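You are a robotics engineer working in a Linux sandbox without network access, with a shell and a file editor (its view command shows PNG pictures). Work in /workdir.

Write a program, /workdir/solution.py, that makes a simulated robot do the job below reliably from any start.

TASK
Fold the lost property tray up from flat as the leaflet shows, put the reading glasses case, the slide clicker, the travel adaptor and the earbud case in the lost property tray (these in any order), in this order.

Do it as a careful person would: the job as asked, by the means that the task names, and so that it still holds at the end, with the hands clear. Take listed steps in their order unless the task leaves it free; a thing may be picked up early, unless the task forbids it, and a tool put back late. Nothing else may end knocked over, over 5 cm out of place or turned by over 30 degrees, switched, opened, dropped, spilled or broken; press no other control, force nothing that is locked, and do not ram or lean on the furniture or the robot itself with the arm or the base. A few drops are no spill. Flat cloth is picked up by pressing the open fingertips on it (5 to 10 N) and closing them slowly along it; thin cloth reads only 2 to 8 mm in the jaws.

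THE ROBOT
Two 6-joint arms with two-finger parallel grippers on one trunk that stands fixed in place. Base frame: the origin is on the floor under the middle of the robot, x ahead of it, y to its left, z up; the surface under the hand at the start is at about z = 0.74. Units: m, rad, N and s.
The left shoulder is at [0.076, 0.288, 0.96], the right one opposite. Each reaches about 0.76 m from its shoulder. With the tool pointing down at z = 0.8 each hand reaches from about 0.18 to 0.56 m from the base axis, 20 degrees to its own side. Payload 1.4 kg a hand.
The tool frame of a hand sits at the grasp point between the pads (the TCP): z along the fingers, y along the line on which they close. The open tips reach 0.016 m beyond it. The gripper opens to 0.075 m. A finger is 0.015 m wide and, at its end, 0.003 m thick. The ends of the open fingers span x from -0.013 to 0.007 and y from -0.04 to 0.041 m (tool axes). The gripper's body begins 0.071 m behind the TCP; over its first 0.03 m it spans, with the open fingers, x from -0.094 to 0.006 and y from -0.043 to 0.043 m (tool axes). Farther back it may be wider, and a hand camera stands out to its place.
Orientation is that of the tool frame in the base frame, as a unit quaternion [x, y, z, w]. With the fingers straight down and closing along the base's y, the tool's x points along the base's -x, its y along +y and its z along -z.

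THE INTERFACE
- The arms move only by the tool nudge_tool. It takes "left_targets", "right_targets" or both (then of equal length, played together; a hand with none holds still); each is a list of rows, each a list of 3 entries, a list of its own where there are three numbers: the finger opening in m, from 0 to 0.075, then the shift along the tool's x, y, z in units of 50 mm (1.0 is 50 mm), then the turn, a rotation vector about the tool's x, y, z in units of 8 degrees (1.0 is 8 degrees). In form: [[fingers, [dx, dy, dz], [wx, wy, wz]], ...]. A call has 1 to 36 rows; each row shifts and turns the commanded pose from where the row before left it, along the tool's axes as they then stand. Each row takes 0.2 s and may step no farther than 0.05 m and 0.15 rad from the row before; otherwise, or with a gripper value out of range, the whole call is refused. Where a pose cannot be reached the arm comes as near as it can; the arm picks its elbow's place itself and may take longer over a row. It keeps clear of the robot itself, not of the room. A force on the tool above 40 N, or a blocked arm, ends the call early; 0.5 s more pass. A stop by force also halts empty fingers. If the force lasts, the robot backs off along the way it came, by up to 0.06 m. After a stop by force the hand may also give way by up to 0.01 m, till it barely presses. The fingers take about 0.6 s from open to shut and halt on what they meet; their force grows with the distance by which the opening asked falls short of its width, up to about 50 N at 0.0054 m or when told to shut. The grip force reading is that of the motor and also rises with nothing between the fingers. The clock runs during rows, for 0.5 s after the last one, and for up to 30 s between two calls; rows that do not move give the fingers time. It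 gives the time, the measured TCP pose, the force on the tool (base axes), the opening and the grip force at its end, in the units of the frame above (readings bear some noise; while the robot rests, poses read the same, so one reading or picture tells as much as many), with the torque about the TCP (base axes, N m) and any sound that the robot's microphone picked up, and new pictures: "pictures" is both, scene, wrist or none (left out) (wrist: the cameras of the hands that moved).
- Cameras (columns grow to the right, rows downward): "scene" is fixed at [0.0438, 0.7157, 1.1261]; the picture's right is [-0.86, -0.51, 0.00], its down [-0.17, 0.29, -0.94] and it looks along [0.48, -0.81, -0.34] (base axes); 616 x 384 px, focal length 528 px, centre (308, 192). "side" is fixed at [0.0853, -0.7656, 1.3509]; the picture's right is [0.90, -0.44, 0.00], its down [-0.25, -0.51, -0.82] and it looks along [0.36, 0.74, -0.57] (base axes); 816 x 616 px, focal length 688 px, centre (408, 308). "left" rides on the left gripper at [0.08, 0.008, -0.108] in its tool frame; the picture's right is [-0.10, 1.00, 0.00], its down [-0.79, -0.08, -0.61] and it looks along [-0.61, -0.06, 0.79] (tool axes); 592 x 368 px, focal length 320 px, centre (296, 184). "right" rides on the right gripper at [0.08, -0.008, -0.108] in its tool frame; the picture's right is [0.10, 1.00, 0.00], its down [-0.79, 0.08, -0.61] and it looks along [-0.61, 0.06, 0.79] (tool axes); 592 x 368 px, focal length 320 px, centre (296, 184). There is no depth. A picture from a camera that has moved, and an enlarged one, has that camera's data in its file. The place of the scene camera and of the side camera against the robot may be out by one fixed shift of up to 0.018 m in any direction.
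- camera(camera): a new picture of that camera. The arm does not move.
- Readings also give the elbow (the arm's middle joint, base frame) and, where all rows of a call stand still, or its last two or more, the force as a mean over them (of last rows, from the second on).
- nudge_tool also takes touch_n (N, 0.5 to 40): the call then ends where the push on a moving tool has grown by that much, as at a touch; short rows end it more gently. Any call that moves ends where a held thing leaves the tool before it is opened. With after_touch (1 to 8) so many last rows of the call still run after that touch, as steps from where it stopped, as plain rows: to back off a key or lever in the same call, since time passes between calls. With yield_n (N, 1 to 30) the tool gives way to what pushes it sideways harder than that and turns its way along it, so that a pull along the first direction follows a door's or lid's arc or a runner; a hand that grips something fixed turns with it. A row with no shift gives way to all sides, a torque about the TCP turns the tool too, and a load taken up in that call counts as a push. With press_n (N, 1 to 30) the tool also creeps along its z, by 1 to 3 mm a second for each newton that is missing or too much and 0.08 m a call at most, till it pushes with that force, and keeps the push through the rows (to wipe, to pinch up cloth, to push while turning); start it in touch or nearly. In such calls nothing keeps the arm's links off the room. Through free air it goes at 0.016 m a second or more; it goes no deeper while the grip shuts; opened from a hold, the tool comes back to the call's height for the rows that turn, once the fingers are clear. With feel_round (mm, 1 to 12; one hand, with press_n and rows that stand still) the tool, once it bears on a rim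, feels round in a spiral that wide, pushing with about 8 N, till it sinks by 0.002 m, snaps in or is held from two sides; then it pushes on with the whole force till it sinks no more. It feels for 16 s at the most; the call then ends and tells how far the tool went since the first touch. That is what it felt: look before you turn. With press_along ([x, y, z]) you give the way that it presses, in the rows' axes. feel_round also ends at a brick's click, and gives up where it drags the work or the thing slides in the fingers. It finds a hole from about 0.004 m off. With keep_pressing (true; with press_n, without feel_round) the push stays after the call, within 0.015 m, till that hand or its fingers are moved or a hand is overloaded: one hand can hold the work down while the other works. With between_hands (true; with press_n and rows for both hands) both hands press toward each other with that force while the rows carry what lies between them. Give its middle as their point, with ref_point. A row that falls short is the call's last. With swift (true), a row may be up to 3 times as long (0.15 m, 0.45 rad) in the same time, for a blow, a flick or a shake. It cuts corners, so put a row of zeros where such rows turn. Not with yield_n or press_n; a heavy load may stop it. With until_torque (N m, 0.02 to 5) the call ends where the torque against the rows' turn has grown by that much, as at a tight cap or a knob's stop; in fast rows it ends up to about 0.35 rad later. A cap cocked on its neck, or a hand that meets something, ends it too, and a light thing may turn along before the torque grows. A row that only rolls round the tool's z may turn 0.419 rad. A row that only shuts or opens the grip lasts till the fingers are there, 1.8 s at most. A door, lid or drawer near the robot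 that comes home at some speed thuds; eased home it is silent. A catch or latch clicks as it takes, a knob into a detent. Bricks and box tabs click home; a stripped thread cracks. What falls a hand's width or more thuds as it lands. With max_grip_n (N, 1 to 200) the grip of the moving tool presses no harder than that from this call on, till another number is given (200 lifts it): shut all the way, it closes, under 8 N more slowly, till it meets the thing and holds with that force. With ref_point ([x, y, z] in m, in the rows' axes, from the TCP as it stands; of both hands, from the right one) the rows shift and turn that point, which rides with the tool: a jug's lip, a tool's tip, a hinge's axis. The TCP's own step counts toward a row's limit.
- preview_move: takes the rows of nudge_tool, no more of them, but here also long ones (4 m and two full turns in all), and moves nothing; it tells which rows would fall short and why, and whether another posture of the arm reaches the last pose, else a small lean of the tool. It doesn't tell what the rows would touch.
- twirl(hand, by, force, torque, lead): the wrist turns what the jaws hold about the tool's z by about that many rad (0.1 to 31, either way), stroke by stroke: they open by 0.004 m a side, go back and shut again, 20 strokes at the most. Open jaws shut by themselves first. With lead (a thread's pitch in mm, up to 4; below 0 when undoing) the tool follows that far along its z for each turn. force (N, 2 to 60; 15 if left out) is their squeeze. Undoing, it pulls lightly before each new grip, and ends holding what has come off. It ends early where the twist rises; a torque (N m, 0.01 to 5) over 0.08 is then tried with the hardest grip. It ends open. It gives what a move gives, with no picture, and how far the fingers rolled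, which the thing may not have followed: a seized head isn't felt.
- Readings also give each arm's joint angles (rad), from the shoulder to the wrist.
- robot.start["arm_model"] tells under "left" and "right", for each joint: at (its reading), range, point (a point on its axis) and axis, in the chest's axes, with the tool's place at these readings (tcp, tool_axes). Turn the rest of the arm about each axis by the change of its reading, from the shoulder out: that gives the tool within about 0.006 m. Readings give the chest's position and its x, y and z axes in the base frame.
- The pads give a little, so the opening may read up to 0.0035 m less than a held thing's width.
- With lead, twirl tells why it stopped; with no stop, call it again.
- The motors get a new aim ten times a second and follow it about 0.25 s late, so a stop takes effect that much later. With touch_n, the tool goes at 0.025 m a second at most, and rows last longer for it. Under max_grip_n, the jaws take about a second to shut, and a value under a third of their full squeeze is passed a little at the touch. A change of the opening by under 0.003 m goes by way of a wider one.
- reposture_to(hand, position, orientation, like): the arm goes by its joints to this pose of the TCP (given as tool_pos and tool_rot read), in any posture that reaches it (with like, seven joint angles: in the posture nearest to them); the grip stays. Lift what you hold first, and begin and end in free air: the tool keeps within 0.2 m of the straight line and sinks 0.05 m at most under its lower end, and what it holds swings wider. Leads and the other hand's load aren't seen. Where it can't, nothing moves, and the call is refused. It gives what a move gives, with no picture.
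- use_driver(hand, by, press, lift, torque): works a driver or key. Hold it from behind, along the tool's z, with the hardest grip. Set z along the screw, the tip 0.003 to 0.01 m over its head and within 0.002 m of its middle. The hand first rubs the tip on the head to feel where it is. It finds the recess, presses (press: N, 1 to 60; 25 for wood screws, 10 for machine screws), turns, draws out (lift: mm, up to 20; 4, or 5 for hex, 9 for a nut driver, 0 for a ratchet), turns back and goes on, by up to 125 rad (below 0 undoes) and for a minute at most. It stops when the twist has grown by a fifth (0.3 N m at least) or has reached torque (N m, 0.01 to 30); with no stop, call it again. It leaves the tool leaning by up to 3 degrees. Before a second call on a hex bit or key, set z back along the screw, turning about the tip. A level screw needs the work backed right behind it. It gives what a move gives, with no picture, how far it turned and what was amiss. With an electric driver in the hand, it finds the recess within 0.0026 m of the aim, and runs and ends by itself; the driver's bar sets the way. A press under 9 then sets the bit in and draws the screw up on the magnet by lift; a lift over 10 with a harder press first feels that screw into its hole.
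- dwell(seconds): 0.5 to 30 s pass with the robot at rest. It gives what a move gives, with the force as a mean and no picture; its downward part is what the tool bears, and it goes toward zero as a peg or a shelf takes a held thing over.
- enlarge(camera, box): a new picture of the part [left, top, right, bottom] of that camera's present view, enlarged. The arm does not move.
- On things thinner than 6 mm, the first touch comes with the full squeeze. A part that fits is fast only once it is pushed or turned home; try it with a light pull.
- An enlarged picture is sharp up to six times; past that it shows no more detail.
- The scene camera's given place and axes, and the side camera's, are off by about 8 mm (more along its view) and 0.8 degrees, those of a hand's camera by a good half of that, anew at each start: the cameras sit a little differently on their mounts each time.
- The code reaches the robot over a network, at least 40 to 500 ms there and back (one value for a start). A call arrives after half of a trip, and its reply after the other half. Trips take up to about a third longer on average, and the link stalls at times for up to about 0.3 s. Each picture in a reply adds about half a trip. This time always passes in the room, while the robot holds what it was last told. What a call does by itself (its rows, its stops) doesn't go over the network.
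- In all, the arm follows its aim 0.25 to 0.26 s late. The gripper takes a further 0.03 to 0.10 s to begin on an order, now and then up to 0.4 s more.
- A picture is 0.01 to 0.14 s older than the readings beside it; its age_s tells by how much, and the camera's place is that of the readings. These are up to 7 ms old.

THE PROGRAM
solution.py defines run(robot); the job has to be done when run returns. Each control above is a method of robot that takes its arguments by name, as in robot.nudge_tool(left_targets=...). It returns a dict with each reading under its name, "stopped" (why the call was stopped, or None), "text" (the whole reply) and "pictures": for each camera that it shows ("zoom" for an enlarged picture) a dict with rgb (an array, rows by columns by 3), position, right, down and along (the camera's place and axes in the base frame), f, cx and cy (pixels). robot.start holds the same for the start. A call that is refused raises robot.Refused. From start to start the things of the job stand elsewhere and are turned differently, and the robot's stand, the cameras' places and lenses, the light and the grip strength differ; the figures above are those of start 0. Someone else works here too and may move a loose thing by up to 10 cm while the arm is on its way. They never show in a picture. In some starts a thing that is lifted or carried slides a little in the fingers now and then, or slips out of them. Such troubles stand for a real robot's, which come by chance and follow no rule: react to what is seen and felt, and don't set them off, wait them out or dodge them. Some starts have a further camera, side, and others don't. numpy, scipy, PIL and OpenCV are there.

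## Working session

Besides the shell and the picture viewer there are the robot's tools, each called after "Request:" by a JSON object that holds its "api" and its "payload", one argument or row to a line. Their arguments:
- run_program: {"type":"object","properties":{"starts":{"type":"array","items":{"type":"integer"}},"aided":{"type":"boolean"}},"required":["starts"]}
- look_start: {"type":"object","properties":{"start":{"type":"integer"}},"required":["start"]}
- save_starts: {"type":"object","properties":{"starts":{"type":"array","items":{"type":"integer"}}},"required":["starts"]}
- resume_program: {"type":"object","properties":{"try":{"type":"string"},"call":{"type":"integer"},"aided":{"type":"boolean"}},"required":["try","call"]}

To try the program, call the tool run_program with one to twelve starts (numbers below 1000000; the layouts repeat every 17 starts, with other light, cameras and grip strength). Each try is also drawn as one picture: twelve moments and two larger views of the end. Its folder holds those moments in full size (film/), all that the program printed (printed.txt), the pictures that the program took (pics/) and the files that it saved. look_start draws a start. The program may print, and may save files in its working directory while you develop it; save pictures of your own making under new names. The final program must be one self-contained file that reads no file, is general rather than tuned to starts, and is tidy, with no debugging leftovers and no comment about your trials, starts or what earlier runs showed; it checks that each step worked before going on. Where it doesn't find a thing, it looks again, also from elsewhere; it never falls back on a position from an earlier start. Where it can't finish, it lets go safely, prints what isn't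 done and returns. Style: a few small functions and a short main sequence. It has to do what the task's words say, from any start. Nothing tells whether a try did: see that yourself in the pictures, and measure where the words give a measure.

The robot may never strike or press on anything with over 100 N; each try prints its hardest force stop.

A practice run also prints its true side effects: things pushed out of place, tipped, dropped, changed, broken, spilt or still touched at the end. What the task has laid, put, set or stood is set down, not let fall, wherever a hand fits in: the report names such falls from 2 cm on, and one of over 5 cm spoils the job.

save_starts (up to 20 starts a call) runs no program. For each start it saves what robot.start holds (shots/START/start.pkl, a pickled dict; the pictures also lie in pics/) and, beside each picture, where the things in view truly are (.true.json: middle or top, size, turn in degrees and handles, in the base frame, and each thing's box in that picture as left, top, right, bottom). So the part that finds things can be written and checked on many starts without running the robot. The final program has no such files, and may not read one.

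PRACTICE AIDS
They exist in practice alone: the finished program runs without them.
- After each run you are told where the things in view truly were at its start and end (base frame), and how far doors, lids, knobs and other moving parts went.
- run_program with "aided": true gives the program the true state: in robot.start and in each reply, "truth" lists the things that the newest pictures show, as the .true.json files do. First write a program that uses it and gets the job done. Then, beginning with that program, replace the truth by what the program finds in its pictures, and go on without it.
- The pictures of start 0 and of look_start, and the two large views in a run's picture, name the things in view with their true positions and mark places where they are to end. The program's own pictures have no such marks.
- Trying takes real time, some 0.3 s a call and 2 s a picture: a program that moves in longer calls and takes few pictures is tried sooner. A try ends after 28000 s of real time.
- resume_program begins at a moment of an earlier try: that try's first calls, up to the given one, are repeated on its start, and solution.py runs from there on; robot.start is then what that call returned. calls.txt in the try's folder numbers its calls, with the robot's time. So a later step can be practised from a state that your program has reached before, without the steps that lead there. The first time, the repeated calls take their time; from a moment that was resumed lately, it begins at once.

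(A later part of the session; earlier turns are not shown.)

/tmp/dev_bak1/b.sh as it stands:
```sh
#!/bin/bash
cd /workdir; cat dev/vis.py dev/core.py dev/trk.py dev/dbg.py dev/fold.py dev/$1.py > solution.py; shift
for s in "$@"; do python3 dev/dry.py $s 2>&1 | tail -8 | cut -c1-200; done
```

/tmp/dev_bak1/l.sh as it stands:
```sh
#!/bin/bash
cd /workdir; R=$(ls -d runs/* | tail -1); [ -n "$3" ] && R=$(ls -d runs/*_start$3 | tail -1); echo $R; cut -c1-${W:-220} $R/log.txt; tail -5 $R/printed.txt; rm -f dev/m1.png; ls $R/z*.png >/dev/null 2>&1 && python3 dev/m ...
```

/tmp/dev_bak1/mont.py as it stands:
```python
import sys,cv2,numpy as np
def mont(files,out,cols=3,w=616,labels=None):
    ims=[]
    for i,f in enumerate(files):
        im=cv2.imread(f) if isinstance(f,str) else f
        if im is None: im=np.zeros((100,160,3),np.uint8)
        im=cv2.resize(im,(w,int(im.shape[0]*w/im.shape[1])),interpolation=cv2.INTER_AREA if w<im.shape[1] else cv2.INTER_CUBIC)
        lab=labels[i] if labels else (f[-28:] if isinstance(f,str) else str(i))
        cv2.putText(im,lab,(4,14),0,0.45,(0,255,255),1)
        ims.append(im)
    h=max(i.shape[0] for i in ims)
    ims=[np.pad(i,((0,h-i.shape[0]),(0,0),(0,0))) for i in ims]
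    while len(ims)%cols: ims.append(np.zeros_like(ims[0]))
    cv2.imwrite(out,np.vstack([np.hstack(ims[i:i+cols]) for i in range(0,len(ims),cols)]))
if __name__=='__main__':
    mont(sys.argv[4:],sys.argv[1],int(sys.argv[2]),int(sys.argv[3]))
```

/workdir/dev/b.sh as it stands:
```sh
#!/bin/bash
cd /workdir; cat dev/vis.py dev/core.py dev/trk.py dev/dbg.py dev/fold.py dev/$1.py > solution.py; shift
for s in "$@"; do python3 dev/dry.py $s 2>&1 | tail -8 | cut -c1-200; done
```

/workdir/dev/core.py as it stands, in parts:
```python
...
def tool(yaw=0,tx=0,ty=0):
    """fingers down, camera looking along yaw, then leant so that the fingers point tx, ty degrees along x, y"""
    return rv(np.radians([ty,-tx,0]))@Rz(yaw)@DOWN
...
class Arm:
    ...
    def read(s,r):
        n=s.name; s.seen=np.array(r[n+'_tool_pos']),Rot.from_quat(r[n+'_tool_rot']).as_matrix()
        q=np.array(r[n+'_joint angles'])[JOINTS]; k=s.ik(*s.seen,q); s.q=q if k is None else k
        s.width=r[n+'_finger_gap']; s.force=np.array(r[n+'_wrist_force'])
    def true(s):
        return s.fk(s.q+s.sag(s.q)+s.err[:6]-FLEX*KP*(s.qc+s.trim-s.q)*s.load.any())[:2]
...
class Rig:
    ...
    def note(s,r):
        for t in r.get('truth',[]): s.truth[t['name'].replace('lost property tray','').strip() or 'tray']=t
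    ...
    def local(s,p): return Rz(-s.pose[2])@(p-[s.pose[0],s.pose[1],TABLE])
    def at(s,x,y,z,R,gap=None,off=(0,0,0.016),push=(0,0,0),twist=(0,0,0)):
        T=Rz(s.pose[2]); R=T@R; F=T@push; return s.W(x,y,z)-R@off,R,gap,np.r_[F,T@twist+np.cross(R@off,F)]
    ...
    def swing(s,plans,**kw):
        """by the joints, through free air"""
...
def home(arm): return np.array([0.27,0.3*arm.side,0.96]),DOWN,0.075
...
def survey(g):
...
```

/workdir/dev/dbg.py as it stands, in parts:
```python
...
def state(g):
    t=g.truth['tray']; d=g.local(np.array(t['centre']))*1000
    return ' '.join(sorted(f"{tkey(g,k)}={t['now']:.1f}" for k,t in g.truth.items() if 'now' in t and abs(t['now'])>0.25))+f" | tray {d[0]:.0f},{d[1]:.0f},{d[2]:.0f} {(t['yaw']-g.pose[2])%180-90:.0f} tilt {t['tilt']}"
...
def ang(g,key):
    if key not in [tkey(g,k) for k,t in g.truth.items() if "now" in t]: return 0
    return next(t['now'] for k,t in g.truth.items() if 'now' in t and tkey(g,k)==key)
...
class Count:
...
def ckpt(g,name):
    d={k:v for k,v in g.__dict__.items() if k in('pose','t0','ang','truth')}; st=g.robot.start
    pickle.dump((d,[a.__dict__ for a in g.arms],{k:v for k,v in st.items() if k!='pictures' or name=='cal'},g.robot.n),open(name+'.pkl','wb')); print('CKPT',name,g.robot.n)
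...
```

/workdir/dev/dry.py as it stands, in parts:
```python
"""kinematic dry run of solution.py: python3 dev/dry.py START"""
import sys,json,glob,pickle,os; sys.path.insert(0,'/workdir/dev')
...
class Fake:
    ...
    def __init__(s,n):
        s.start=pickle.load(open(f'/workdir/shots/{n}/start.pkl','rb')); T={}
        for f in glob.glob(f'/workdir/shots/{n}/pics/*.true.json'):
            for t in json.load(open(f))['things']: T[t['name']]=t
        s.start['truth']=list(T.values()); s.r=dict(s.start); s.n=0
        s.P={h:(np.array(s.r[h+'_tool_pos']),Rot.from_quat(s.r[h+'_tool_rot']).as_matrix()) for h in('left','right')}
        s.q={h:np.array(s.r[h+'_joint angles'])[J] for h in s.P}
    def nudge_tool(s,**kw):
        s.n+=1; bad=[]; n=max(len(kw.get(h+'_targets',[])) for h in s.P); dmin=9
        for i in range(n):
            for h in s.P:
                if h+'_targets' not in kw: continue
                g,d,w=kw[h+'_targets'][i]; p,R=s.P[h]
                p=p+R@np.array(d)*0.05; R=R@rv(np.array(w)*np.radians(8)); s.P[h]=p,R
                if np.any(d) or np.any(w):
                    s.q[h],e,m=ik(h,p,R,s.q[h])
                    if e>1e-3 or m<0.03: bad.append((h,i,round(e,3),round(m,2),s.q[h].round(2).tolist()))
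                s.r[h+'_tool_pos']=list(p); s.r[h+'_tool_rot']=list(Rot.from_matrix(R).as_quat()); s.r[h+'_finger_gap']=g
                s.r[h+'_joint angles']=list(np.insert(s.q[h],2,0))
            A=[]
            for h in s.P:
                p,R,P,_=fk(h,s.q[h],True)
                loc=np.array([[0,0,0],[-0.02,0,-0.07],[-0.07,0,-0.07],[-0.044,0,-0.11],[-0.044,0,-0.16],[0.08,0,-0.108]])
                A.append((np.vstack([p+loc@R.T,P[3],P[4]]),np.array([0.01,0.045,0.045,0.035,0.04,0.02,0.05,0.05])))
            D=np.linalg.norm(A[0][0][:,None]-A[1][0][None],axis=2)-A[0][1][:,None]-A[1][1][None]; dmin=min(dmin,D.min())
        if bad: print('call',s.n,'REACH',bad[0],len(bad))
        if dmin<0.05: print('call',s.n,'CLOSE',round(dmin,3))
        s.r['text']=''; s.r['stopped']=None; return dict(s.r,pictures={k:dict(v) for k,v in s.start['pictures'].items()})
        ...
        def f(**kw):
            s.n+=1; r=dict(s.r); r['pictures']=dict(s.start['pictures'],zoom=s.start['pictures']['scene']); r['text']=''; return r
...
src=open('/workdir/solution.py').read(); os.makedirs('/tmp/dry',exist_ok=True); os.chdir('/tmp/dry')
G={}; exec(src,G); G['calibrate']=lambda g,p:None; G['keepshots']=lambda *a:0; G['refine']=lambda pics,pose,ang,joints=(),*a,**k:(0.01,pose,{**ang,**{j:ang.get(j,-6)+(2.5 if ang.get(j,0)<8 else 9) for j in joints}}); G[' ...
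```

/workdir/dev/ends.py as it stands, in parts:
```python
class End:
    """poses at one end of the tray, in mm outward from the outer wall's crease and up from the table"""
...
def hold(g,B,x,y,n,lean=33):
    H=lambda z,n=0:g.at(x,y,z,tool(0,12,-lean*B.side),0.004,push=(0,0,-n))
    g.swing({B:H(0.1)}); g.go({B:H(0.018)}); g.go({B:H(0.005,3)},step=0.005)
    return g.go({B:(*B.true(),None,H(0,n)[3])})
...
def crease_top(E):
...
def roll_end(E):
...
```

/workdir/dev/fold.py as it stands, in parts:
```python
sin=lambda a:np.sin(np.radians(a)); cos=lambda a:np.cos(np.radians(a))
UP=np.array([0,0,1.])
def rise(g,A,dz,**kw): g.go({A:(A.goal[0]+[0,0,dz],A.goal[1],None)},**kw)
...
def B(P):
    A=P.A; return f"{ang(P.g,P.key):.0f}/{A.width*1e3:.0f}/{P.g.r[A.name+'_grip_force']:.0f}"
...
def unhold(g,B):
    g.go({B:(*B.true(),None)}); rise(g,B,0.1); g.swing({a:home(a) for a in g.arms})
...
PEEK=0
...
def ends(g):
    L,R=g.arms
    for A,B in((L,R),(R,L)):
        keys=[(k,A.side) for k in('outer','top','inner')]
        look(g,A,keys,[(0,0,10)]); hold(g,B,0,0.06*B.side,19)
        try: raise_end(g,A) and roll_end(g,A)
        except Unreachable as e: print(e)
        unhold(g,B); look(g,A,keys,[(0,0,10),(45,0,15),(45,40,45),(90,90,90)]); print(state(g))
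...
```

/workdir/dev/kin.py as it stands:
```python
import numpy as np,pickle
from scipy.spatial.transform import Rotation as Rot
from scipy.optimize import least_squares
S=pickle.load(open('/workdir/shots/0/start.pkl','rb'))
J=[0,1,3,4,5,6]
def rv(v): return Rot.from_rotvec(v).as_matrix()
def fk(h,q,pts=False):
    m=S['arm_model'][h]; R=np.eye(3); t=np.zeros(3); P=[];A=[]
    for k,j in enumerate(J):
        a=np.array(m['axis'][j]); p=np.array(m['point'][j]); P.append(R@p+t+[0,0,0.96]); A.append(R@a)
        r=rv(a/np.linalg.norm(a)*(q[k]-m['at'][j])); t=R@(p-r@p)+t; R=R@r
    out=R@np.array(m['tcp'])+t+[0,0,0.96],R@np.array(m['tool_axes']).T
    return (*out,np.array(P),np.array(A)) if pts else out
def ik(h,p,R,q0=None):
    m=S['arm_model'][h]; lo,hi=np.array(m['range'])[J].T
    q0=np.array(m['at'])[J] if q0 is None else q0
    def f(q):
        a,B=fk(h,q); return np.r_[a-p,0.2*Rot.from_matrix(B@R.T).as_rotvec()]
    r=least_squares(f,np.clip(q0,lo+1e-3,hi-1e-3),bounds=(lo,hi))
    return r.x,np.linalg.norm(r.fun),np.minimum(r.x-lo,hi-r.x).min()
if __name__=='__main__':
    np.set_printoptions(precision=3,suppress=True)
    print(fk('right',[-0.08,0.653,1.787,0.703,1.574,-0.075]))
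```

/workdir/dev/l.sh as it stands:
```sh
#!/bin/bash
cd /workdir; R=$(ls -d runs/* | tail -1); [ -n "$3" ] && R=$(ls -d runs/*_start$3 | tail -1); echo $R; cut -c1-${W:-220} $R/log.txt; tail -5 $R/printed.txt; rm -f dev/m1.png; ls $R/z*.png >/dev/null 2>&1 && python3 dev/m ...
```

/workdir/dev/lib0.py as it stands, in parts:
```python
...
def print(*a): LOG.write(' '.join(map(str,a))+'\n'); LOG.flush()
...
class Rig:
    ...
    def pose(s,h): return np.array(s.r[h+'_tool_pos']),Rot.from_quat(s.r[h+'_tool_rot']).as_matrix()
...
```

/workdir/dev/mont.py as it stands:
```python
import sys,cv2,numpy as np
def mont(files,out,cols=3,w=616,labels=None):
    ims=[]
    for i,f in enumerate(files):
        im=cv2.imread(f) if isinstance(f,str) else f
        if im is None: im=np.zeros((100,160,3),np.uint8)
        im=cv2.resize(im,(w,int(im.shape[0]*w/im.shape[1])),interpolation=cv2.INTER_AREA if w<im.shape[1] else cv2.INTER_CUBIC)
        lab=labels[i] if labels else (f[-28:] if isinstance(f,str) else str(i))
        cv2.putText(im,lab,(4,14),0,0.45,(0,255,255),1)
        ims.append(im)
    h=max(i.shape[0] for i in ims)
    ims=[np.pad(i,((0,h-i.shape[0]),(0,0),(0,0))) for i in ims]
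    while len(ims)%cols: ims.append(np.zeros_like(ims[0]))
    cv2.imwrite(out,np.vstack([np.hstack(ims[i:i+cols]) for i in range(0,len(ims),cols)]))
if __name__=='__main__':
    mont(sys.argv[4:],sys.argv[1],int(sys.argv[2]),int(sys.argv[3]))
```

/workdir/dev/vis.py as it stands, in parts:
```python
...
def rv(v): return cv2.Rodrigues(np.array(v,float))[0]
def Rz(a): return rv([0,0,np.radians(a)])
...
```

```bash
cd /workdir; W=150 dev/l.sh 3 450
```

```text
runs/073_start4
CAL [ 0.392  -0.0026  7.0589] 1459 1629 0.2 [2, 2]
CKPT cal 13
dz 1.2
 in (111,0,12) g50 b(-0,-0) 0 0 0 | 0 0 0 0 y0
 8 (111,12,14) g50 b(-0,-0) 4 2 2 | 0 0 0 0 y0
 20 (85,39,27) g50 b(-0,-0) 0 0 1 | 0 0 0 0 y0
 (80, 56) (78,57,32) g46 b(-2,-1) 0 0 1 | 0 0 0 0 y0
 (49, 63) (48,64,31) g36 b(-2,-1) 0 0 1 | 0 0 0 0 y0
 (23, 57) (19,60,19) g24 b(-2,1) 0 0 1 | 0 0 0 0 y0
 (9, 56) (3,58,8) g14 b(-2,1) 0 0 1 | 0 0 0 0 y0
iL=0.7 tL=0.5 | tray 9,0,1 -0 tilt 0
dz 1.5
 in (109,-1,13) g50 b(0,-0) 0 0 0 | 0 0 0 0 y-0
 8 (109,11,14) g50 b(0,-0) 4 2 2 | 0 0 0 0 y-0
 20 (84,33,27) g50 b(0,-0) 0 0 1 | 0 0 0 0 y-0
 (80, 56) (78,56,33) g46 b(-2,-1) 0 0 1 | 0 0 0 0 y-0
 (49, 63) (47,65,31) g36 b(-2,-0) 0 0 1 | 0 0 0 0 y-0
 (23, 57) (21,58,19) g24 b(-2,0) 0 0 1 | 0 0 0 0 y-0
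 (9, 56) (3,57,8) g14 b(-2,1) 0 0 1 | 0 0 0 0 y-0
iL=0.7 iR=0.7 tL=0.5 tR=0.5 | tray 9,0,1 -0 tilt 0
```

```bash
cd /workdir; cat > dev/flap.py <<'EOF'
class Flap:
    """poses of the outer fingertip at one flap, in mm outward from its crease and up from the table"""
    def __init__(s,g,A,hinge,out,ks,pitch=0):
        s.g,s.A,s.ks,s.pitch=g,A,ks,pitch; s.hinge,s.out=np.array([*hinge,0]),np.array([*out,0.]); s.axis=np.cross(s.out,UP)
        s.yaw=-90*A.side if out[0] else 0; s.outer=np.sign(tool(s.yaw)[:,1]@s.out); s.bias={A:np.zeros(6)}; s.dz=1.5; s.b=A.side; s.x=0
    def __call__(s,u,z,lean,gap,inw=0,down=0,M=0):
        R=tool(s.yaw,*-lean*s.out[:2])@rv([0,-np.radians(s.pitch),0])
        return s.g.at(*(s.hinge+u/1e3*s.out+(z+s.dz)/1e3*UP),R,gap/1e3,(s.x,s.outer*gap/2e3,0.016),-inw*s.out-down*UP,M*s.axis)
    def tip(s):
        q=(tip(s.g,s.A,(s.x,s.outer*s.A.width/2,0.016))-s.hinge)*1e3; return q@s.out,q[2]-s.dz
    def log(s,k=''):
        g,A=s.g,s.A; g.note(g.robot.camera(camera='scene')) if PEEK else 0; u,z=s.tip(); f=Rz(-g.pose[2])@s.bias[A][:3]; lean=-np.degrees(np.arcsin((A.true()[1]@rv([0,np.radians(s.pitch),0]))[:,2]@Rz(g.pose[2])@s.out))
        d=g.local(np.array(g.truth['tray']['centre']))*1e3; e=s.ks[0][-1]
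        print(f' {k} ({u:.0f},{z:.0f},{lean:.0f}) g{A.width*1e3:.0f} b({-f@s.out:.0f},{-f[2]:.0f})',*[round(ang(g,k)) for k in s.ks],'|',*[round(ang(g,k)) for k in('F','N','eF'+e,'eN'+e) if e in'LR' and ang(g,'F')>1],f'y{d@s.out:.0f}')
    run,go,zoom=End.run,End.go,End.zoom
def end_flap(g,A): return Flap(g,A,(0,0.1233*A.side),(0,A.side),[k+('L' if A.side>0 else 'R') for k in'oti'])
def arc(r,th,lean,gap,along,across): return r*cos(th),r*sin(th),lean,gap,along*cos(th)+across*sin(th),along*sin(th)-across*cos(th)
def touch_edge(E,r,H,lean,gap=50):
    E.g.swing({E.A:E(r+12,60,lean,gap)},hold=1,max_grip_n=200); E.go((r+11,12,lean,gap)); E.go((r+10,0,lean,gap,0,3),(r+10,0,lean,gap,0,9),step=0.004); E.dz+=E.tip()[1]
    E.go(*[(r,0,lean,gap,h,v) for h,v in((6,7),(6,7),(H,4),(H,4),(H,2),(H,1))],step=0.01,hold=1,tag='in')
    return E.tip()[0]>r-8
EOF
cat > dev/e38.py <<'EOF'
exec(open('/workdir/dev/ends.py').read()); exec(open('/workdir/dev/flap.py').read()); PEEK=1
def run(robot):
    g=Rig(Count(robot)); survey(g); L,R=g.arms; ckpt(g,'cal')
    for A,B in((L,R),(R,L)):
        hold(g,B,0,0.085*B.side,19)
        for H,lean in((7,12),(7,3),(5,25),(9,10)):
            E=end_flap(g,A); print(H,lean)
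            if touch_edge(E,109.7,H,lean):
                for th in(10,20,30):
                    E.go(arc(109,th,lean,50,H-th/15,1),step=0.008,tag=th)
                    if ang(g,E.ks[0])<1: break
                else:
                    E.run(arc(98,42,25,46,1,1),arc(80,55,25,36,1,1.5),arc(62,68,18,24,0.5,2.5),arc(57,80,6,14,0,3),cap=2,tol=0.003)
                    if ang(g,E.ks[0])>40 and crease_top(E): roll_end(E)
                    break
            rise(g,A,0.05)
        if A is L:
          for a,H,lean in((1,8,3),(-1,8,3),(1,8,15),(-1,8,15)):
            E=Flap(g,A,(0.0765*a,0.08),(a,0),['F' if a>0 else 'N'],15 if a>0 else 25); E.x=0.005; print('wall',a,H,lean)
            if ang(g,E.ks[0])>5: continue
            try:
              if touch_edge(E,52.8,H,lean):
                for th in(10,20,35,50):
                    E.go(arc(52,th,lean,50,H-th/15,1+th/12),step=0.005,tag=th)
                    if ang(g,E.ks[0])<2: break
            except Unreachable as e: print(e)
            g.go({A:(*A.true(),None)}); rise(g,A,0.07)
        unhold(g,B); print(state(g))
EOF
dev/b.sh e38 4
```

```text
dry done 
 in (67,-1,11) g50 b(0,-0) 0 0 0 | y-5
5 25
 in (82,3,30) g50 b(0,-0) 0 0 0 | y-5
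9 10
 in (56,3,21) g50 b(0,-0) 0 0 0 | y-5
 | tray -9,5,1 1 tilt 0
```

Request:
{"api": "run_program", "payload": {
  "starts": [4],
  "aided": true
}}

```text
start 4: the program ran to its end; ended at 225 s after 196 calls; force stops 1, the hardest at 40 N; side effects: none; picture: runs/074_start4/film.png
truly, at the start (base frame, m): lost property tray middle [0.401, -0.001, 0.741], turned 97.0 degrees; reading glasses case middle [0.439, 0.33, 0.756], turned -54.0 degrees; lost property tray inside top [0.397, -0.002, 0.743], turned 97.0 degrees; slide clicker middle [0.426, -0.485, 0.75], turned 120.0 degrees; travel adaptor middle [0.309, -0.352, 0.759], turned -102.0 degrees; earbud case middle [0.292, 0.314, 0.752], turned 23.0 degrees; lost property tray right back ear middle [0.282, 0.14, 0.741], turned to 0.0 degrees (shut 90.0, open 0.0); lost property tray right outer wall middle [0.384, 0.148, 0.741], turned to 0.0 degrees (shut 90.0, open 0.0); lost property tray right wall top middle [0.38, 0.177, 0.741], turned to 0.0 degrees (shut 90.0, open 0.0); lost property tray right inner wall middle [0.377, 0.207, 0.741], turned to 0.0 degrees (shut 90.0, open 0.0); lost property tray back wall middle [0.299, -0.013, 0.741], turned to 0.0 degrees (shut 90.0, open 0.0); lost property tray right front ear middle [0.485, 0.164, 0.741], turned to 0.0 degrees (shut 90.0, open 0.0); lost property tray left back ear middle [0.318, -0.166, 0.741], turned to 0.0 degrees (shut 90.0, open 0.0); lost property tray front wall middle [0.504, 0.011, 0.741], turned to 0.0 degrees (shut 90.0, open 0.0); lost property tray left wall top middle [0.422, -0.18, 0.741], turned to 0.0 degrees (shut 90.0, open 0.0); lost property tray left outer wall middle [0.419, -0.15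, 0.741], turned to 0.0 degrees (shut 90.0, open 0.0)
truly, at the end (base frame, m): lost property tray middle [0.388, 0.013, 0.741], turned 100.0 degrees; reading glasses case middle [0.439, 0.33, 0.756], turned -54.0 degrees; lost property tray inside top [0.384, 0.012, 0.743], turned 100.0 degrees; slide clicker middle [0.426, -0.485, 0.75], turned 120.0 degrees; travel adaptor middle [0.309, -0.352, 0.759], turned -102.0 degrees; earbud case middle [0.292, 0.314, 0.752], turned 23.0 degrees; lost property tray right wall top middle [0.361, 0.168, 0.782], turned to 87.8 degrees (shut 90.0, open 0.0); lost property tray right inner wall middle [0.366, 0.14, 0.786], turned to 43.9 degrees (shut 90.0, open 0.0); lost property tray left inner wall middle [0.419, -0.167, 0.785], turned to 1.5 degrees (shut 90.0, open 0.0); lost property tray left back ear middle [0.314, -0.157, 0.742], turned to 0.7 degrees (shut 90.0, open 0.0); lost property tray right outer wall middle [0.364, 0.153, 0.761], turned to 45.9 degrees (shut 90.0, open 0.0); lost property tray right back ear middle [0.261, 0.148, 0.742], turned to 1.0 degrees (shut 90.0, open 0.0); lost property tray left wall top middle [0.418, -0.16, 0.757], turned to 62.0 degrees (shut 90.0, open 0.0); lost property tray left outer wall middle [0.413, -0.134, 0.747], turned to 12.9 degrees (shut 90.0, open 0.0); lost property tray right front ear middle [0.462, 0.182, 0.742], turned to 1.0 degrees (shut 90.0, open 0.0); lost property tray back wall middle [0.286, -0.005, 0.742], turned to 0.1 degrees (shut 90.0, open 0.0)
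truly, parts that move: lost property tray right back ear turns from 90 (shut) to 0 (open) degrees: 0 at the start, 0 to 1.2 on the way, 1 at the end; lost property tray right outer wall turns from 90 (shut) to 0 (open) degrees: 0 at the start, 0 to 94.1 on the way, 45.9 at the end; lost property tray right wall top turns from 90 (shut) to 0 (open) degrees: 0 at the start, 0 to 152 on the way, 87.8 at the end; lost property tray right inner wall turns from 90 (shut) to 0 (open) degrees: 0 at the start, -1.2 to 79.9 on the way, 43.9 at the end; lost property tray back wall turns from 90 (shut) to 0 (open) degrees: 0 at the start, 0 to 0.3 on the way, 0.1 at the end; lost property tray right front ear turns from 90 (shut) to 0 (open) degrees: 0 at the start, 0 to 1.2 on the way, 1 at the end; lost property tray left back ear turns from 90 (shut) to 0 (open) degrees: 0 at the start, 0 to 1.2 on the way, 0.7 at the end; lost property tray front wall turns from 90 (shut) to 0 (open) degrees: 0 at the start, 0 to 0.1 on the way, 0 at the end
```

```bash
cd /workdir; W=150 dev/l.sh 3 450
```

```text
runs/074_start4
CAL [ 0.3918 -0.0026  7.0109] 1461 1626 0.19 [2, 2]
CKPT cal 13
7 12
 in (111,1,12) g50 b(0,-0) 0 0 0 | y0
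 10 (110,16,12) g51 b(0,-0) 5 4 3 | y-1
 20 (79,37,16) g50 b(0,-0) 0 0 0 | y-1
7 3
 in (111,-0,3) g50 b(0,-0) 0 0 0 | y-1
 10 (110,15,3) g50 b(0,-0) 5 3 3 | y-1
 20 (106,31,3) g50 b(0,-0) 10 7 6 | y-1
 30 (98,47,3) g50 b(0,-0) 14 12 11 | y-1
 (72, 65) (78,64,24) g46 b(2,1) 30 13 11 | y-1
 (45, 65) (45,65,25) g36 b(2,2) 49 12 6 | y-1
 (23, 57) (22,58,18) g24 b(-2,1) 67 7 2 | y-1
 (9, 56) (11,57,6) g14 b(-1,2) 76 7 1 | y-1
 clamp (6,55,6) g2 b(-1,2) 81 4 -1 | y-1
 (-2, 57) (-5,56,-11) g2 b(-3,-0) 94 7 0 | y-1
 (-3, 56) (-7,54,-33) g3 b(-3,-2) 94 25 6 | y-1
 (16, 53) (20,48,-35) g3 b(-1,-3) 64 57 6 | y-1
 (35, 41) (35,38,-34) g3 b(-1,-3) 44 76 6 | y-1
 (46, 26) (44,27,-35) g3 b(-1,-3) 28 90 7 | y-1
 (32, 44) (32,44,-22) g2 b(0,-0) 51 59 3 | y-1
 free (21,101,-23) g23 b(0,-0) 51 46 1 | y-1
 (84, 30) (85,28,45) g46 b(0,-0) 51 46 1 | y-1
 (50, 38) (50,38,45) g46 b(-1,-1) 64 49 1 | y-1
 (21, 42) (18,47,46) g46 b(-2,3) 77 60 2 | y-1
 (10, 42) (7,43,36) g44 b(-4,0) 85 75 5 | y-1
 (5, 38) (3,37,23) g42 b(-4,0) 89 95 8 | y-1
 (3, 31) (13,19,9) g39 b(-4,-4) 69 139 7 | y-1
 (2, 20) (9,14,2) g36 b(-2,-4) 74 148 7 | y-1
STOP the held thing left th  [[-7, 7, 5], [0, 0, 19]] row 1 (left 
 (2, 13) (2,15,1) g30 b(0,-1) 82 120 37 | y-1
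 (2, 12) (-12,16,4) g19 b(-2,-1) 86 90 76 | y-10
 pinch (-7,16,4) g19 b(-2,-1) 86 88 78 | y-6
 press (-9,16,4) g18 b(-2,-1) 86 88 80 | y-6
 open (11,8,0) g32 b(0,-0) 71 110 60 | y-4
 off (13,116,-0) g34 b(0,-0) 52 88 44 | y-3
wall 1 8 3
 in (11,1,11) g50 b(0,-0) 0 | y-15
wall -1 8 3
 in (-7,15,16) g50 b(0,-0) 0 | y-3
wall 1 8 15
STOP the force on the tool   [[-15, 5, -1], [0, 0, 1]] row 2 (left 
 in (-5,0,27) g50 b(0,-0) 0 | y-30
NEAR path:212<rise:427 [ 1. -0.  0.  1.  4. -1.]
wall -1 8 15
 in (9,19,24) g50 b(0,-0) 0 | y0
eFR=0.9 eNR=0.8 iL=39.5 oL=50.7 tL=79.9 | tray 3,-13,2 4 tilt 0
7 12
 in (124,-1,9) g51 b(0,-0) 0 0 0 | y13
 10 (76,17,18) g50 b(0,-0) 0 0 0 | y13
7 3
 in (73,0,10) g50 b(0,-0) 0 0 0 | y12
5 25
 in (124,-1,23) g51 b(0,-0) 0 0 0 | y12
 10 (86,20,28) g50 b(0,-0) 0 0 0 | y12
9 10
 in (123,0,7) g51 b(0,-0) 1 0 0 | y10
 10 (121,13,7) g51 b(0,-0) 4 4 4 | y9
 20 (115,32,7) g51 b(0,-0) 6 13 12 | y9
 30 (97,49,8) g50 b(0,-0) 6 41 14 | y9
 (72, 65) (73,65,24) g47 b(-0,-2) 19 44 9 | y9
 (45, 65) (44,68,25) g36 b(1,2) 28 67 11 | y9
 (23, 57) (21,58,18) g24 b(-1,2) 27 103 9 | y9
 (9, 56) (9,56,6) g14 b(-1,2) 29 112 8 | y9
eFL=1.0 eFR=0.8 eNL=1.0 eNR=0.7 iL=43.9 iR=1.5 oL=45.9 oR=12.9 tL=87.8 tR=62.0 | tray -2,16,1 3 tilt 0
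```

```bash
cd /workdir; cat > dev/e39.py <<'EOF'
exec(open('/workdir/dev/ends.py').read()); exec(open('/workdir/dev/flap.py').read()); PEEK=1
def press(g,B,x,y,R,n):
    H=lambda z,n=0:g.at(x,y,z,R,0.002,push=(0,0,-n))
    g.swing({B:H(0.09)}); g.go({B:H(0.018)}); g.go({B:H(0.005,3)},step=0.005); B.spot=B.true()
    return g.go({B:(*B.spot,None,H(0,n)[3])})
def true_pose(g):
    d=g.local(np.array(g.truth['tray']['centre'])); g.pose[:2]+=(Rz(g.pose[2])@(d-[0.009,0,0]))[:2]; g.pose[2]=g.truth['tray']['yaw']-90
def run(robot):
    g=Rig(Count(robot)); survey(g); L,R=g.arms; ckpt(g,'cal')
    for a,A,B in((1,L,R),(-1,R,L)):
        for H,lean,gap,step in((8,3,75,0.005),(8,6,60,0.012),(9,3,50,0.012),(9,0,75,0.008)):
            E=Flap(g,A,(0.0765*a,0.03*A.side),(a,0),['F' if a>0 else 'N'],25 if a>0 else 15); E.x=0.005; print('wall',a,H,lean,gap,step)
            if ang(g,E.ks[0])>5: continue
            try:
              press(g,B,-0.06 if a>0 else 0.04,0.01*B.side,tool(-90*B.side,-15*a)@rv([0,np.radians(-20),0]),19)
              if touch_edge(E,52.8,H,lean,gap):
                for th in(10,20,35,50):
                    E.go(arc(52,th,lean,gap,H-th/15,1+th/12),step=step,tag=th)
                    if ang(g,E.ks[0])<th/2: break
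            except Unreachable as e: print(e)
            g.go({A:(*A.true(),None)}); rise(g,A,0.07); g.go({B:(*B.true(),None)}); rise(g,B,0.07); print(state(g)); true_pose(g)
        g.swing({a:home(a) for a in g.arms})
EOF
dev/b.sh e39 4
```

```text
call 119 CLOSE -0.036
dry done 50 0.012
 in (-24,21,19) g50 b(0,-0) 0 | y-9
 | tray 9,-0,1 0 tilt 0
wall -1 9 0 75 0.008
 in (-28,16,16) g75 b(0,-0) 0 | y-9
 | tray 9,-0,1 0 tilt 0
```

Request:
{"api": "run_program", "payload": {
  "starts": [4],
  "aided": true
}}

```text
start 4: the program ran to its end; ended at 158 s after 125 calls; force stops 1, the hardest at 40 N; side effects: none; picture: runs/075_start4/film.png
truly, at the start (base frame, m): lost property tray middle [0.401, -0.001, 0.741], turned 97.0 degrees; reading glasses case middle [0.439, 0.33, 0.756], turned -54.0 degrees; lost property tray inside top [0.397, -0.002, 0.743], turned 97.0 degrees; slide clicker middle [0.426, -0.485, 0.75], turned 120.0 degrees; travel adaptor middle [0.309, -0.352, 0.759], turned -102.0 degrees; earbud case middle [0.292, 0.314, 0.752], turned 23.0 degrees; lost property tray right back ear middle [0.282, 0.14, 0.741], turned to 0.0 degrees (shut 90.0, open 0.0); lost property tray right outer wall middle [0.384, 0.148, 0.741], turned to 0.0 degrees (shut 90.0, open 0.0); lost property tray right wall top middle [0.38, 0.177, 0.741], turned to 0.0 degrees (shut 90.0, open 0.0); lost property tray right inner wall middle [0.377, 0.207, 0.741], turned to 0.0 degrees (shut 90.0, open 0.0); lost property tray back wall middle [0.299, -0.013, 0.741], turned to 0.0 degrees (shut 90.0, open 0.0); lost property tray right front ear middle [0.485, 0.164, 0.741], turned to 0.0 degrees (shut 90.0, open 0.0); lost property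 tray left back ear middle [0.318, -0.166, 0.741], turned to 0.0 degrees (shut 90.0, open 0.0); lost property tray front wall middle [0.504, 0.011, 0.741], turned to 0.0 degrees (shut 90.0, open 0.0); lost property tray left wall top middle [0.422, -0.18, 0.741], turned to 0.0 degrees (shut 90.0, open 0.0); lost property tray left outer wall middle [0.419, -0.15, 0.741], turned to 0.0 degrees (shut 90.0, open 0.0)
truly, at the end (base frame, m): lost property tray middle [0.337, 0.016, 0.741], turned 111.0 degrees; reading glasses case middle [0.439, 0.33, 0.756], turned -54.0 degrees; lost property tray inside top [0.333, 0.015, 0.743], turned 111.0 degrees; slide clicker middle [0.426, -0.485, 0.75], turned 120.0 degrees; travel adaptor middle [0.309, -0.352, 0.759], turned -102.0 degrees; earbud case middle [0.292, 0.314, 0.752], turned 23.0 degrees; lost property tray right inner wall middle [0.263, 0.212, 0.742], turned to -0.0 degrees (shut 90.0, open 0.0); lost property tray right wall top middle [0.273, 0.185, 0.742], turned to -0.0 degrees (shut 90.0, open 0.0); lost property tray left back ear middle [0.297, -0.164, 0.742], turned to 0.2 degrees (shut 90.0, open 0.0); lost property tray right outer wall middle [0.284, 0.157, 0.742], turned to 0.0 degrees (shut 90.0, open 0.0); lost property tray right front ear middle [0.378, 0.197, 0.742], turned to 0.1 degrees (shut 90.0, open 0.0); lost property tray left inner wall middle [0.411, -0.179, 0.742], turned to -0.0 degrees (shut 90.0, open 0.0); lost property tray left wall top middle [0.401, -0.152, 0.742], turned to -0.0 degrees (shut 90.0, open 0.0); lost property tray right back ear middle [0.187, 0.125, 0.742], turned to 0.1 degrees (shut 90.0, open 0.0); lost property tray left outer wall middle [0.39,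 -0.124, 0.742], turned to 0.0 degrees (shut 90.0, open 0.0); lost property tray back wall middle [0.241, -0.02, 0.742], turned to 0.1 degrees (shut 90.0, open 0.0)
truly, parts that move: lost property tray right back ear turns from 90 (shut) to 0 (open) degrees: 0 at the start, 0 to 0.1 on the way, 0.1 at the end; lost property tray right outer wall turns from 90 (shut) to 0 (open) degrees: 0 at the start, 0 to 0.1 on the way, 0 at the end; lost property tray right wall top turns from 90 (shut) to 0 (open) degrees: 0 at the start, 0 to 0 on the way, -0 at the end; lost property tray right inner wall turns from 90 (shut) to 0 (open) degrees: 0 at the start, 0 to 0 on the way, -0 at the end; lost property tray back wall turns from 90 (shut) to 0 (open) degrees: 0 at the start, 0 to 0.1 on the way, 0.1 at the end; lost property tray right front ear turns from 90 (shut) to 0 (open) degrees: 0 at the start, 0 to 0.1 on the way, 0.1 at the end; lost property tray left back ear turns from 90 (shut) to 0 (open) degrees: 0 at the start, 0 to 0.2 on the way, 0.2 at the end; lost property tray front wall turns from 90 (shut) to 0 (open) degrees: 0 at the start, 0 to 0.2 on the way, 0.1 at the end
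```

```bash
cd /workdir; W=150 dev/l.sh 3 450
```

```text
runs/075_start4
CAL [ 0.3925 -0.0026  7.089 ] 1467 1642 0.19 [2, 2]
CKPT cal 13
wall 1 8 3 75 0.005
STOP   [[2, 0, 1], [2, 2, 19]] row 12 (row   the arm would meet the other arm;
STOP   [[-2, 6, 1], [1, 1, 20]] row 1 (row 1  the arm would meet the other arm;
STOP   [[-1, 5, 2], [2, 0, 21]] row 1 (row 1  the arm would meet the other arm;
STOP   [[-1, 5, 1], [0, 1, 20]] row 1 (row 1  the arm would meet the other arm;
 in (75,0,3) g75 b(0,-0) 0 | y9
STOP   [[-2, 6, 1], [0, 1, 19]] row 1 (row 1  the arm would meet the other arm;
 10 (75,-0,3) g75 b(0,-0) 0 | y9
STOP  rise:427 [[-3, 1, -1], [1, 0, 20]] row 3 (row 3  the arm would meet the other arm;
 | tray 7,-1,1 -0 tilt 0
wall 1 8 6 60 0.012
STOP  press:668 [[-4, 2, -1], [-4, -3, 0]] row 1 (row 1  the arm would meet the other arm;
STOP  press:668 [[-4, 2, 0], [2, 0, -2]] row 1 (row 1  the arm would meet the other arm;
STOP   [[-4, 2, -1], [-1, 1, 18]] row 3 (row 3  the arm would meet the other arm;
STOP   [[0, 2, 1], [2, 3, 18]] row 1 (row 1  the arm would meet the other arm;
STOP   [[2, 1, 2], [2, 2, 18]] row 1 (row 1  the arm would meet the other arm;
STOP   [[0, 0, 2], [2, 1, 18]] row 1 (row 1  the arm would meet the other arm;
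 in (68,0,5) g60 b(0,-0) 0 | y9
STOP   [[0, 1, 1], [3, 2, 19]] row 1 (row 1  the arm would meet the other arm;
 10 (68,-0,5) g60 b(0,-0) 0 | y9
 | tray 8,-1,1 0 tilt 0
wall 1 9 3 50 0.012
STOP  press:668 [[-8, 4, -2], [-4, -2, -1]] row 1 (row 1  the arm would meet the other arm;
STOP  press:668 [[-7, 4, -3], [0, -1, -1]] row 1 (row 1  the arm would meet the other arm;
STOP  press:668 [[-8, 4, -2], [-1, -1, -2]] row 1 (row 1  the arm would meet the other arm;
STOP   [[-8, 4, -2], [-1, 1, 9]] row 2 (row 2  the arm would meet the other arm;
STOP   [[6, -3, 9], [0, 1, 6]] row 5 (row 5  the arm would meet the other arm;
 in (14,-5,10) g50 b(0,-0) 0 | y-16
STOP  rise:427 [[5, 0, 7], [-2, 0, 8]] row 1 (row 1  the arm would meet the other arm;
 | tray -35,3,2 12 tilt 0
wall 1 9 0 75 0.008
STOP  press:669 [[5, 1, 6], [-4, -3, 13]] row 2 (row 2  the arm would meet the other arm;
STOP   [[5, 1, 8], [-1, -1, 17]] row 1 (row 1  the arm would meet the other arm;
STOP   [[-8, 3, 10], [-2, -2, 17]] row 1 (row 1  the arm would meet the other arm;
STOP   [[2, -2, 17], [-1, -2, 16]] row 5 (row 5  the arm would meet the other arm;
 in (37,-4,4) g75 b(0,-0) 0 | y8
STOP the arm was blocked (h  [[13, -2, 11], [-2, 0, 16]] row 1 (left 
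  LAG 0 0.1 [ 0.  0.  0.  0.  0. -0.]
 | tray 4,-2,1 1 tilt 0
wall -1 8 3 75 0.005
STOP   [[2, 2, 17], [2, 0, 0]] row 12 (row   the arm would meet the other arm;
STOP   [[4, 0, 17], [0, 0, 0]] row 1 (row 1  the arm would meet the other arm;
STOP   [[3, 0, 17], [0, 0, 0]] row 1 (row 1  the arm would meet the other arm;
STOP   [[3, 0, 18], [0, 0, 1]] row 1 (row 1  the arm would meet the other arm;
 in (54,-0,-0) g75 b(0,-0) 0 | y-9
STOP   [[4, -1, 18], [0, -1, 1]] row 1 (row 1  the arm would meet the other arm;
 10 (54,-0,-0) g75 b(0,-0) 0 | y-9
STOP  rise:427 [[3, 0, 18], [1, 0, -1]] row 3 (row 3  the arm would meet the other arm;
 | tray -8,26,1 1 tilt 0
wall -1 8 6 60 0.012
STOP  press:668 [[-2, 4, -2], [1, 0, -1]] row 1 (row 1  the arm would meet the other arm;
STOP  press:668 [[0, 2, 0], [1, 1, -1]] row 1 (row 1  the arm would meet the other arm;
STOP  press:668 [[-1, 1, -1], [1, -1, -1]] row 2 (row 2  the arm would meet the other arm;
STOP   [[2, -2, 18], [0, -1, 0]] row 2 (row 2  the arm would meet the other arm;
STOP   [[2, -1, 18], [-3, -5, 0]] row 1 (row 1  the arm would meet the other arm;
STOP   [[2, -1, 18], [-1, -1, -1]] row 2 (row 2  the arm would meet the other arm;
STOP   [[2, 0, 18], [0, 0, 1]] row 1 (row 1  the arm would meet the other arm;
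 in (40,0,3) g60 b(0,-0) 0 | y-9
STOP  rise:427 [[2, -2, 18], [0, 0, 0]] row 1 (row 1  the arm would meet the other arm;
STOP  rise:427 [[-3, 2, 17], [-1, -1, 0]] row 1 (row 1  the arm would meet the other arm;
 | tray 9,-0,1 0 tilt 0
wall -1 9 3 50 0.012
STOP  press:668 [[1, -1, 15], [0, 0, 1]] row 1 (row 1  the arm would meet the other arm;
STOP  press:668 [[1, -1, 16], [1, 0, 0]] row 1 (row 1  the arm would meet the other arm;
STOP  press:668 [[2, -4, 14], [0, -1, 1]] row 1 (row 1  the arm would meet the other arm;
STOP   [[-1, 1, 33], [-1, 0, 1]] row 1 (row 1  the arm would meet the other arm;
STOP   [[1, 0, 32], [0, 0, 1]] row 1 (row 1  the arm would meet the other arm;
STOP   [[1, -1, 33], [-1, -1, 1]] row 1 (row 1  the arm would meet the other arm;
STOP   [[1, 0, 32], [0, -1, 1]] row 1 (row 1  the arm would meet the other arm;
 in (36,0,2) g50 b(0,-0) 0 | y-9
STOP  rise:427 [[2, -2, 33], [1, -1, -1]] row 3 (row 3  the arm would meet the other arm;
 | tray 8,1,1 0 tilt 0
wall -1 9 0 75 0.008
STOP  press:668 [[1, -2, 1], [1, 0, -1]] row 1 (row 1  the arm would meet the other arm;
STOP the arm was blocked (h  [[2, -3, 18], [0, -1, -1]] row 2 (row 2  the arm would meet the other arm;
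  LAG 88 16.0 [-0.  5.  3.  7. -3.  1.]
STOP the force on the tool   [[2, 0, -1], [-2, -3, -1]] row 5 (left 
STOP the arm was blocked (f  [[-2, 4, 0], [2, 2, -8]] row 6 (left 
 in (15,-0,9) g75 b(0,-0) 0 | y-22
eFR=0.3 | tray 22,-1,1 0 tilt 0
```

```bash
cd /workdir; python3 - <<'EOF'
s=open('dev/e39.py').read()
s=s.replace("press(g,B,-0.06 if a>0 else 0.04,0.01*B.side,tool(-90*B.side,-15*a)@rv([0,np.radians(-20),0]),19)","press(g,B,-0.09 if a>0 else 0.06,0.012*B.side,tool(-90*B.side,3*a)@rv([0,np.radians(-15 if a>0 else -28),0]),19)")
s=s.replace("(0.0765*a,0.03*A.side)","(0.0765*a,0.02*A.side)").replace("25 if a>0 else 15","28 if a>0 else 18")
open('dev/e39.py','w').write(s)
s=open('dev/dry.py').read()
s=s.replace("if dmin<0.05: print('call',s.n,'CLOSE',round(dmin,3))","s.dmin=min(getattr(s,'dmin',(9,0)),(round(dmin,3),s.n))")
s=s.replace("G['run'](Fake(int(sys.argv[1]))); print('dry done',open('log.txt').read()[-150:])","F=Fake(int(sys.argv[1])); G['run'](F); print('dry done; closest',F.dmin,'calls',F.n,*[l for l in open('log.txt') if 'NEAR' in l or 'reach' in l][:6])")
open('dev/dry.py','w').write(s)
EOF
dev/b.sh e39 4; cp solution.py /tmp/s.py; dev/b.sh e36 4; dev/b.sh e38 4; cp /tmp/s.py solution.py
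```

```text
  File "<string>", line 336, in survey
  File "<string>", line 253, in swing
  File "<string>", line 226, in play
  File "<string>", line 411, in f
  File "/workdir/dev/dry.py", line 32, in nudge_tool
    s.dmin=min(getattr(s,'dmin',(9,0)),(round(dmin,3),s.n))
           ~~~^^^^^^^^^^^^^^^^^^^^^^^^^^^^^^^^^^^^^^^^^^^^^
TypeError: '<' not supported between instances of 'tuple' and 'function'
  File "<string>", line 336, in survey
  File "<string>", line 253, in swing
  File "<string>", line 226, in play
  File "<string>", line 411, in f
  File "/workdir/dev/dry.py", line 32, in nudge_tool
    s.dmin=min(getattr(s,'dmin',(9,0)),(round(dmin,3),s.n))
           ~~~^^^^^^^^^^^^^^^^^^^^^^^^^^^^^^^^^^^^^^^^^^^^^
TypeError: '<' not supported between instances of 'tuple' and 'function'
  File "<string>", line 336, in survey
  File "<string>", line 253, in swing
  File "<string>", line 226, in play
  File "<string>", line 411, in f
  File "/workdir/dev/dry.py", line 32, in nudge_tool
    s.dmin=min(getattr(s,'dmin',(9,0)),(round(dmin,3),s.n))
           ~~~^^^^^^^^^^^^^^^^^^^^^^^^^^^^^^^^^^^^^^^^^^^^^
TypeError: '<' not supported between instances of 'tuple' and 'function'
```

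```bash
cd /workdir; sed -i "s/s.r=dict(s.start); s.n=0/s.r=dict(s.start); s.n=0; s.dmin=(9,0)/; s/min(getattr(s,'dmin',(9,0)),(round(dmin,3),s.n))/min(s.dmin,(round(float(dmin),3),s.n))/" dev/dry.py; dev/b.sh e36 4; dev/b.sh e38 4; dev/b.sh e39 4
```

```text
dry done; closest (0.006, 66) calls 69
call 61 REACH ('left', 0, np.float64(0.0), np.float64(0.01), [0.43, 1.58, 0.24, 1.52, 1.13, -1.0]) 2
dry done; closest (0.082, 63) calls 103 NEAR  [ 2. -1.  0.  3.  7. -1.]
 NEAR  [ 1. -0.  0.  2.  5. -1.]
 NEAR  [ 1. -0.  0.  2.  5. -1.]
 NEAR  [ 1. -0.  0.  2.  4. -1.]
 NEAR  [ 1. -0.  0.  2.  4. -1.]
 NEAR  [ 1. -0.  0.  2.  4. -1.]

dry done; closest (-0.005, 113) calls 119
```

```bash
cd /workdir; sed -i "s/(0.0765\*a,0.02\*A.side)/(0.0765*a,0.03*A.side)/; s/0.012\*B.side/0.02*B.side/; s/-15 if a>0 else -28/-20 if a>0 else -30/" dev/e39.py; dev/b.sh e39 4
```

```text
dry done; closest (0.008, 113) calls 119
```

Request:
{"api": "run_program", "payload": {
  "starts": [4],
  "aided": true
}}

```text
start 4: the program ran to its end; ended at 188 s after 133 calls; force stops 1, the hardest at 40 N; side effects: none; picture: runs/076_start4/film.png
truly, at the start (base frame, m): lost property tray middle [0.401, -0.001, 0.741], turned 97.0 degrees; reading glasses case middle [0.439, 0.33, 0.756], turned -54.0 degrees; lost property tray inside top [0.397, -0.002, 0.743], turned 97.0 degrees; slide clicker middle [0.426, -0.485, 0.75], turned 120.0 degrees; travel adaptor middle [0.309, -0.352, 0.759], turned -102.0 degrees; earbud case middle [0.292, 0.314, 0.752], turned 23.0 degrees; lost property tray right back ear middle [0.282, 0.14, 0.741], turned to 0.0 degrees (shut 90.0, open 0.0); lost property tray right outer wall middle [0.384, 0.148, 0.741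], turned to 0.0 degrees (shut 90.0, open 0.0); lost property tray right wall top middle [0.38, 0.177, 0.741], turned to 0.0 degrees (shut 90.0, open 0.0); lost property tray right inner wall middle [0.377, 0.207, 0.741], turned to 0.0 degrees (shut 90.0, open 0.0); lost property tray back wall middle [0.299, -0.013, 0.741], turned to 0.0 degrees (shut 90.0, open 0.0); lost property tray right front ear middle [0.485, 0.164, 0.741], turned to 0.0 degrees (shut 90.0, open 0.0); lost property tray left back ear middle [0.318, -0.166, 0.741], turned to 0.0 degrees (shut 90.0, open 0.0); lost property tray front wall middle [0.504, 0.011, 0.741], turned to 0.0 degrees (shut 90.0, open 0.0); lost property tray left wall top middle [0.422, -0.18, 0.741], turned to 0.0 degrees (shut 90.0, open 0.0); lost property tray left outer wall middle [0.419, -0.15, 0.741], turned to 0.0 degrees (shut 90.0, open 0.0)
truly, at the end (base frame, m): lost property tray middle [0.413, -0.003, 0.741], turned 105.0 degrees; reading glasses case middle [0.439, 0.33, 0.756], turned -54.0 degrees; lost property tray inside top [0.409, -0.004, 0.743], turned 105.0 degrees; slide clicker middle [0.426, -0.485, 0.75], turned 120.0 degrees; travel adaptor middle [0.309, -0.352, 0.759], turned -102.0 degrees; earbud case middle [0.292, 0.314, 0.752], turned 23.0 degrees; lost property tray right inner wall middle [0.358, 0.199, 0.742], turned to -0.0 degrees (shut 90.0, open 0.0); lost property tray left back ear middle [0.355, -0.178, 0.742], turned to 0.2 degrees (shut 90.0, open 0.0); lost property tray right wall top middle [0.365, 0.171, 0.742], turned to -0.0 degrees (shut 90.0, open 0.0); lost property tray right back ear middle [0.274, 0.119, 0.742], turned to 0.3 degrees (shut 90.0, open 0.0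); lost property tray right outer wall middle [0.373, 0.142, 0.742], turned to 0.5 degrees (shut 90.0, open 0.0); lost property tray left inner wall middle [0.468, -0.204, 0.742], turned to -0.0 degrees (shut 90.0, open 0.0); lost property tray left wall top middle [0.46, -0.176, 0.742], turned to -0.0 degrees (shut 90.0, open 0.0); lost property tray left outer wall middle [0.452, -0.147, 0.742], turned to 0.2 degrees (shut 90.0, open 0.0); lost property tray right front ear middle [0.47, 0.173, 0.742], turned to 0.4 degrees (shut 90.0, open 0.0); lost property tray back wall middle [0.313, -0.03, 0.742], turned to 1.3 degrees (shut 90.0, open 0.0)
truly, parts that move: lost property tray right back ear turns from 90 (shut) to 0 (open) degrees: 0 at the start, 0 to 0.3 on the way, 0.3 at the end; lost property tray right outer wall turns from 90 (shut) to 0 (open) degrees: 0 at the start, 0 to 0.5 on the way, 0.5 at the end; lost property tray right wall top turns from 90 (shut) to 0 (open) degrees: 0 at the start, 0 to 0 on the way, -0 at the end; lost property tray right inner wall turns from 90 (shut) to 0 (open) degrees: 0 at the start, 0 to 0 on the way, -0 at the end; lost property tray back wall turns from 90 (shut) to 0 (open) degrees: 0 at the start, -0.1 to 2.9 on the way, 1.3 at the end; lost property tray right front ear turns from 90 (shut) to 0 (open) degrees: 0 at the start, 0 to 0.4 on the way, 0.4 at the end; lost property tray left back ear turns from 90 (shut) to 0 (open) degrees: 0 at the start, 0 to 0.2 on the way, 0.2 at the end; lost property tray front wall turns from 90 (shut) to 0 (open) degrees: 0 at the start, -0.1 to 0.3 on the way, 0.3 at the end
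```

```bash
cd /workdir; W=110 dev/l.sh 3 450 | head -60
```

```text
runs/076_start4
CAL [ 0.3917 -0.0027  7.0658] 1466 1627 0.2 [2, 2]
CKPT cal 13
wall 1 8 3 75 0.005
 in (52,0,3) g75 b(0,-0) 0 | y9
 10 (51,3,3) g75 b(0,-0) 0 | y9
 | tray 9,1,2 -0 tilt 0
wall 1 8 6 60 0.012
 in (50,1,7) g60 b(0,-0) 0 | y9
 10 (49,2,7) g61 b(0,-0) 0 | y9
 | tray 9,0,2 0 tilt 0
wall 1 9 3 50 0.012
 in (50,1,4) g51 b(0,-0) 0 | y8
STOP the force on the tool   [[6, 3, 2], [-1, 1, 21]] row 1 (right
 10 (52,2,3) g50 b(0,-0) 0 | y5
oR=0.4 | tray 5,2,2 1 tilt 0
wall 1 9 0 75 0.008
 in (7,1,9) g75 b(0,-0) 0 | y9
oR=0.4 | tray 9,-0,2 0 tilt 0
wall -1 8 3 75 0.005
 in (57,-1,2) g75 b(0,-0) 0 | y-10
 10 (56,0,2) g75 b(0,-0) 2 | y-11
N=1.3 oR=0.3 | tray 10,-1,1 1 tilt 0
wall -1 8 6 60 0.012
 in (56,-1,6) g60 b(0,-0) 0 | y-11
 10 (56,0,5) g60 b(0,-0) 3 | y-11
N=1.2 oR=0.3 | tray 10,-1,1 0 tilt 0
wall -1 9 3 50 0.012
 in (48,-1,4) g51 b(0,-0) 0 | y-18
 10 (-2,19,14) g50 b(0,-0) 0 | y-18
F=0.3 oL=0.5 | tray 17,-2,1 4 tilt 0
wall -1 9 0 75 0.008
 in (51,-4,0) g75 b(0,-0) 0 | y-16
 10 (50,-1,-0) g75 b(0,-0) 3 | y-16
F=0.3 N=1.3 eFL=0.4 eNL=0.3 oL=0.5 | tray 15,-3,1 2 tilt 0
```

```bash
cd /workdir; python3 - <<'EOF'
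s=open('dev/e39.py').read()
s=s.replace("for th in(10,20,35,50):","for th in(18,30,42,55):").replace("if ang(g,E.ks[0])<th/2: break","if ang(g,E.ks[0])<1.5 and E.tip()[1]>7: break")
s=s.replace("((8,3,75,0.005),(8,6,60,0.012),(9,3,50,0.012),(9,0,75,0.008))","((7,3,75,0.006),(7,6,60,0.012),(8,3,60,0.02))").replace("H-th/15,1+th/12","H-th/20,2+th/15")
open('dev/e39.py','w').write(s)
EOF
dev/b.sh e39 4
```

```text
dry done; closest (0.022, 67) calls 93
```

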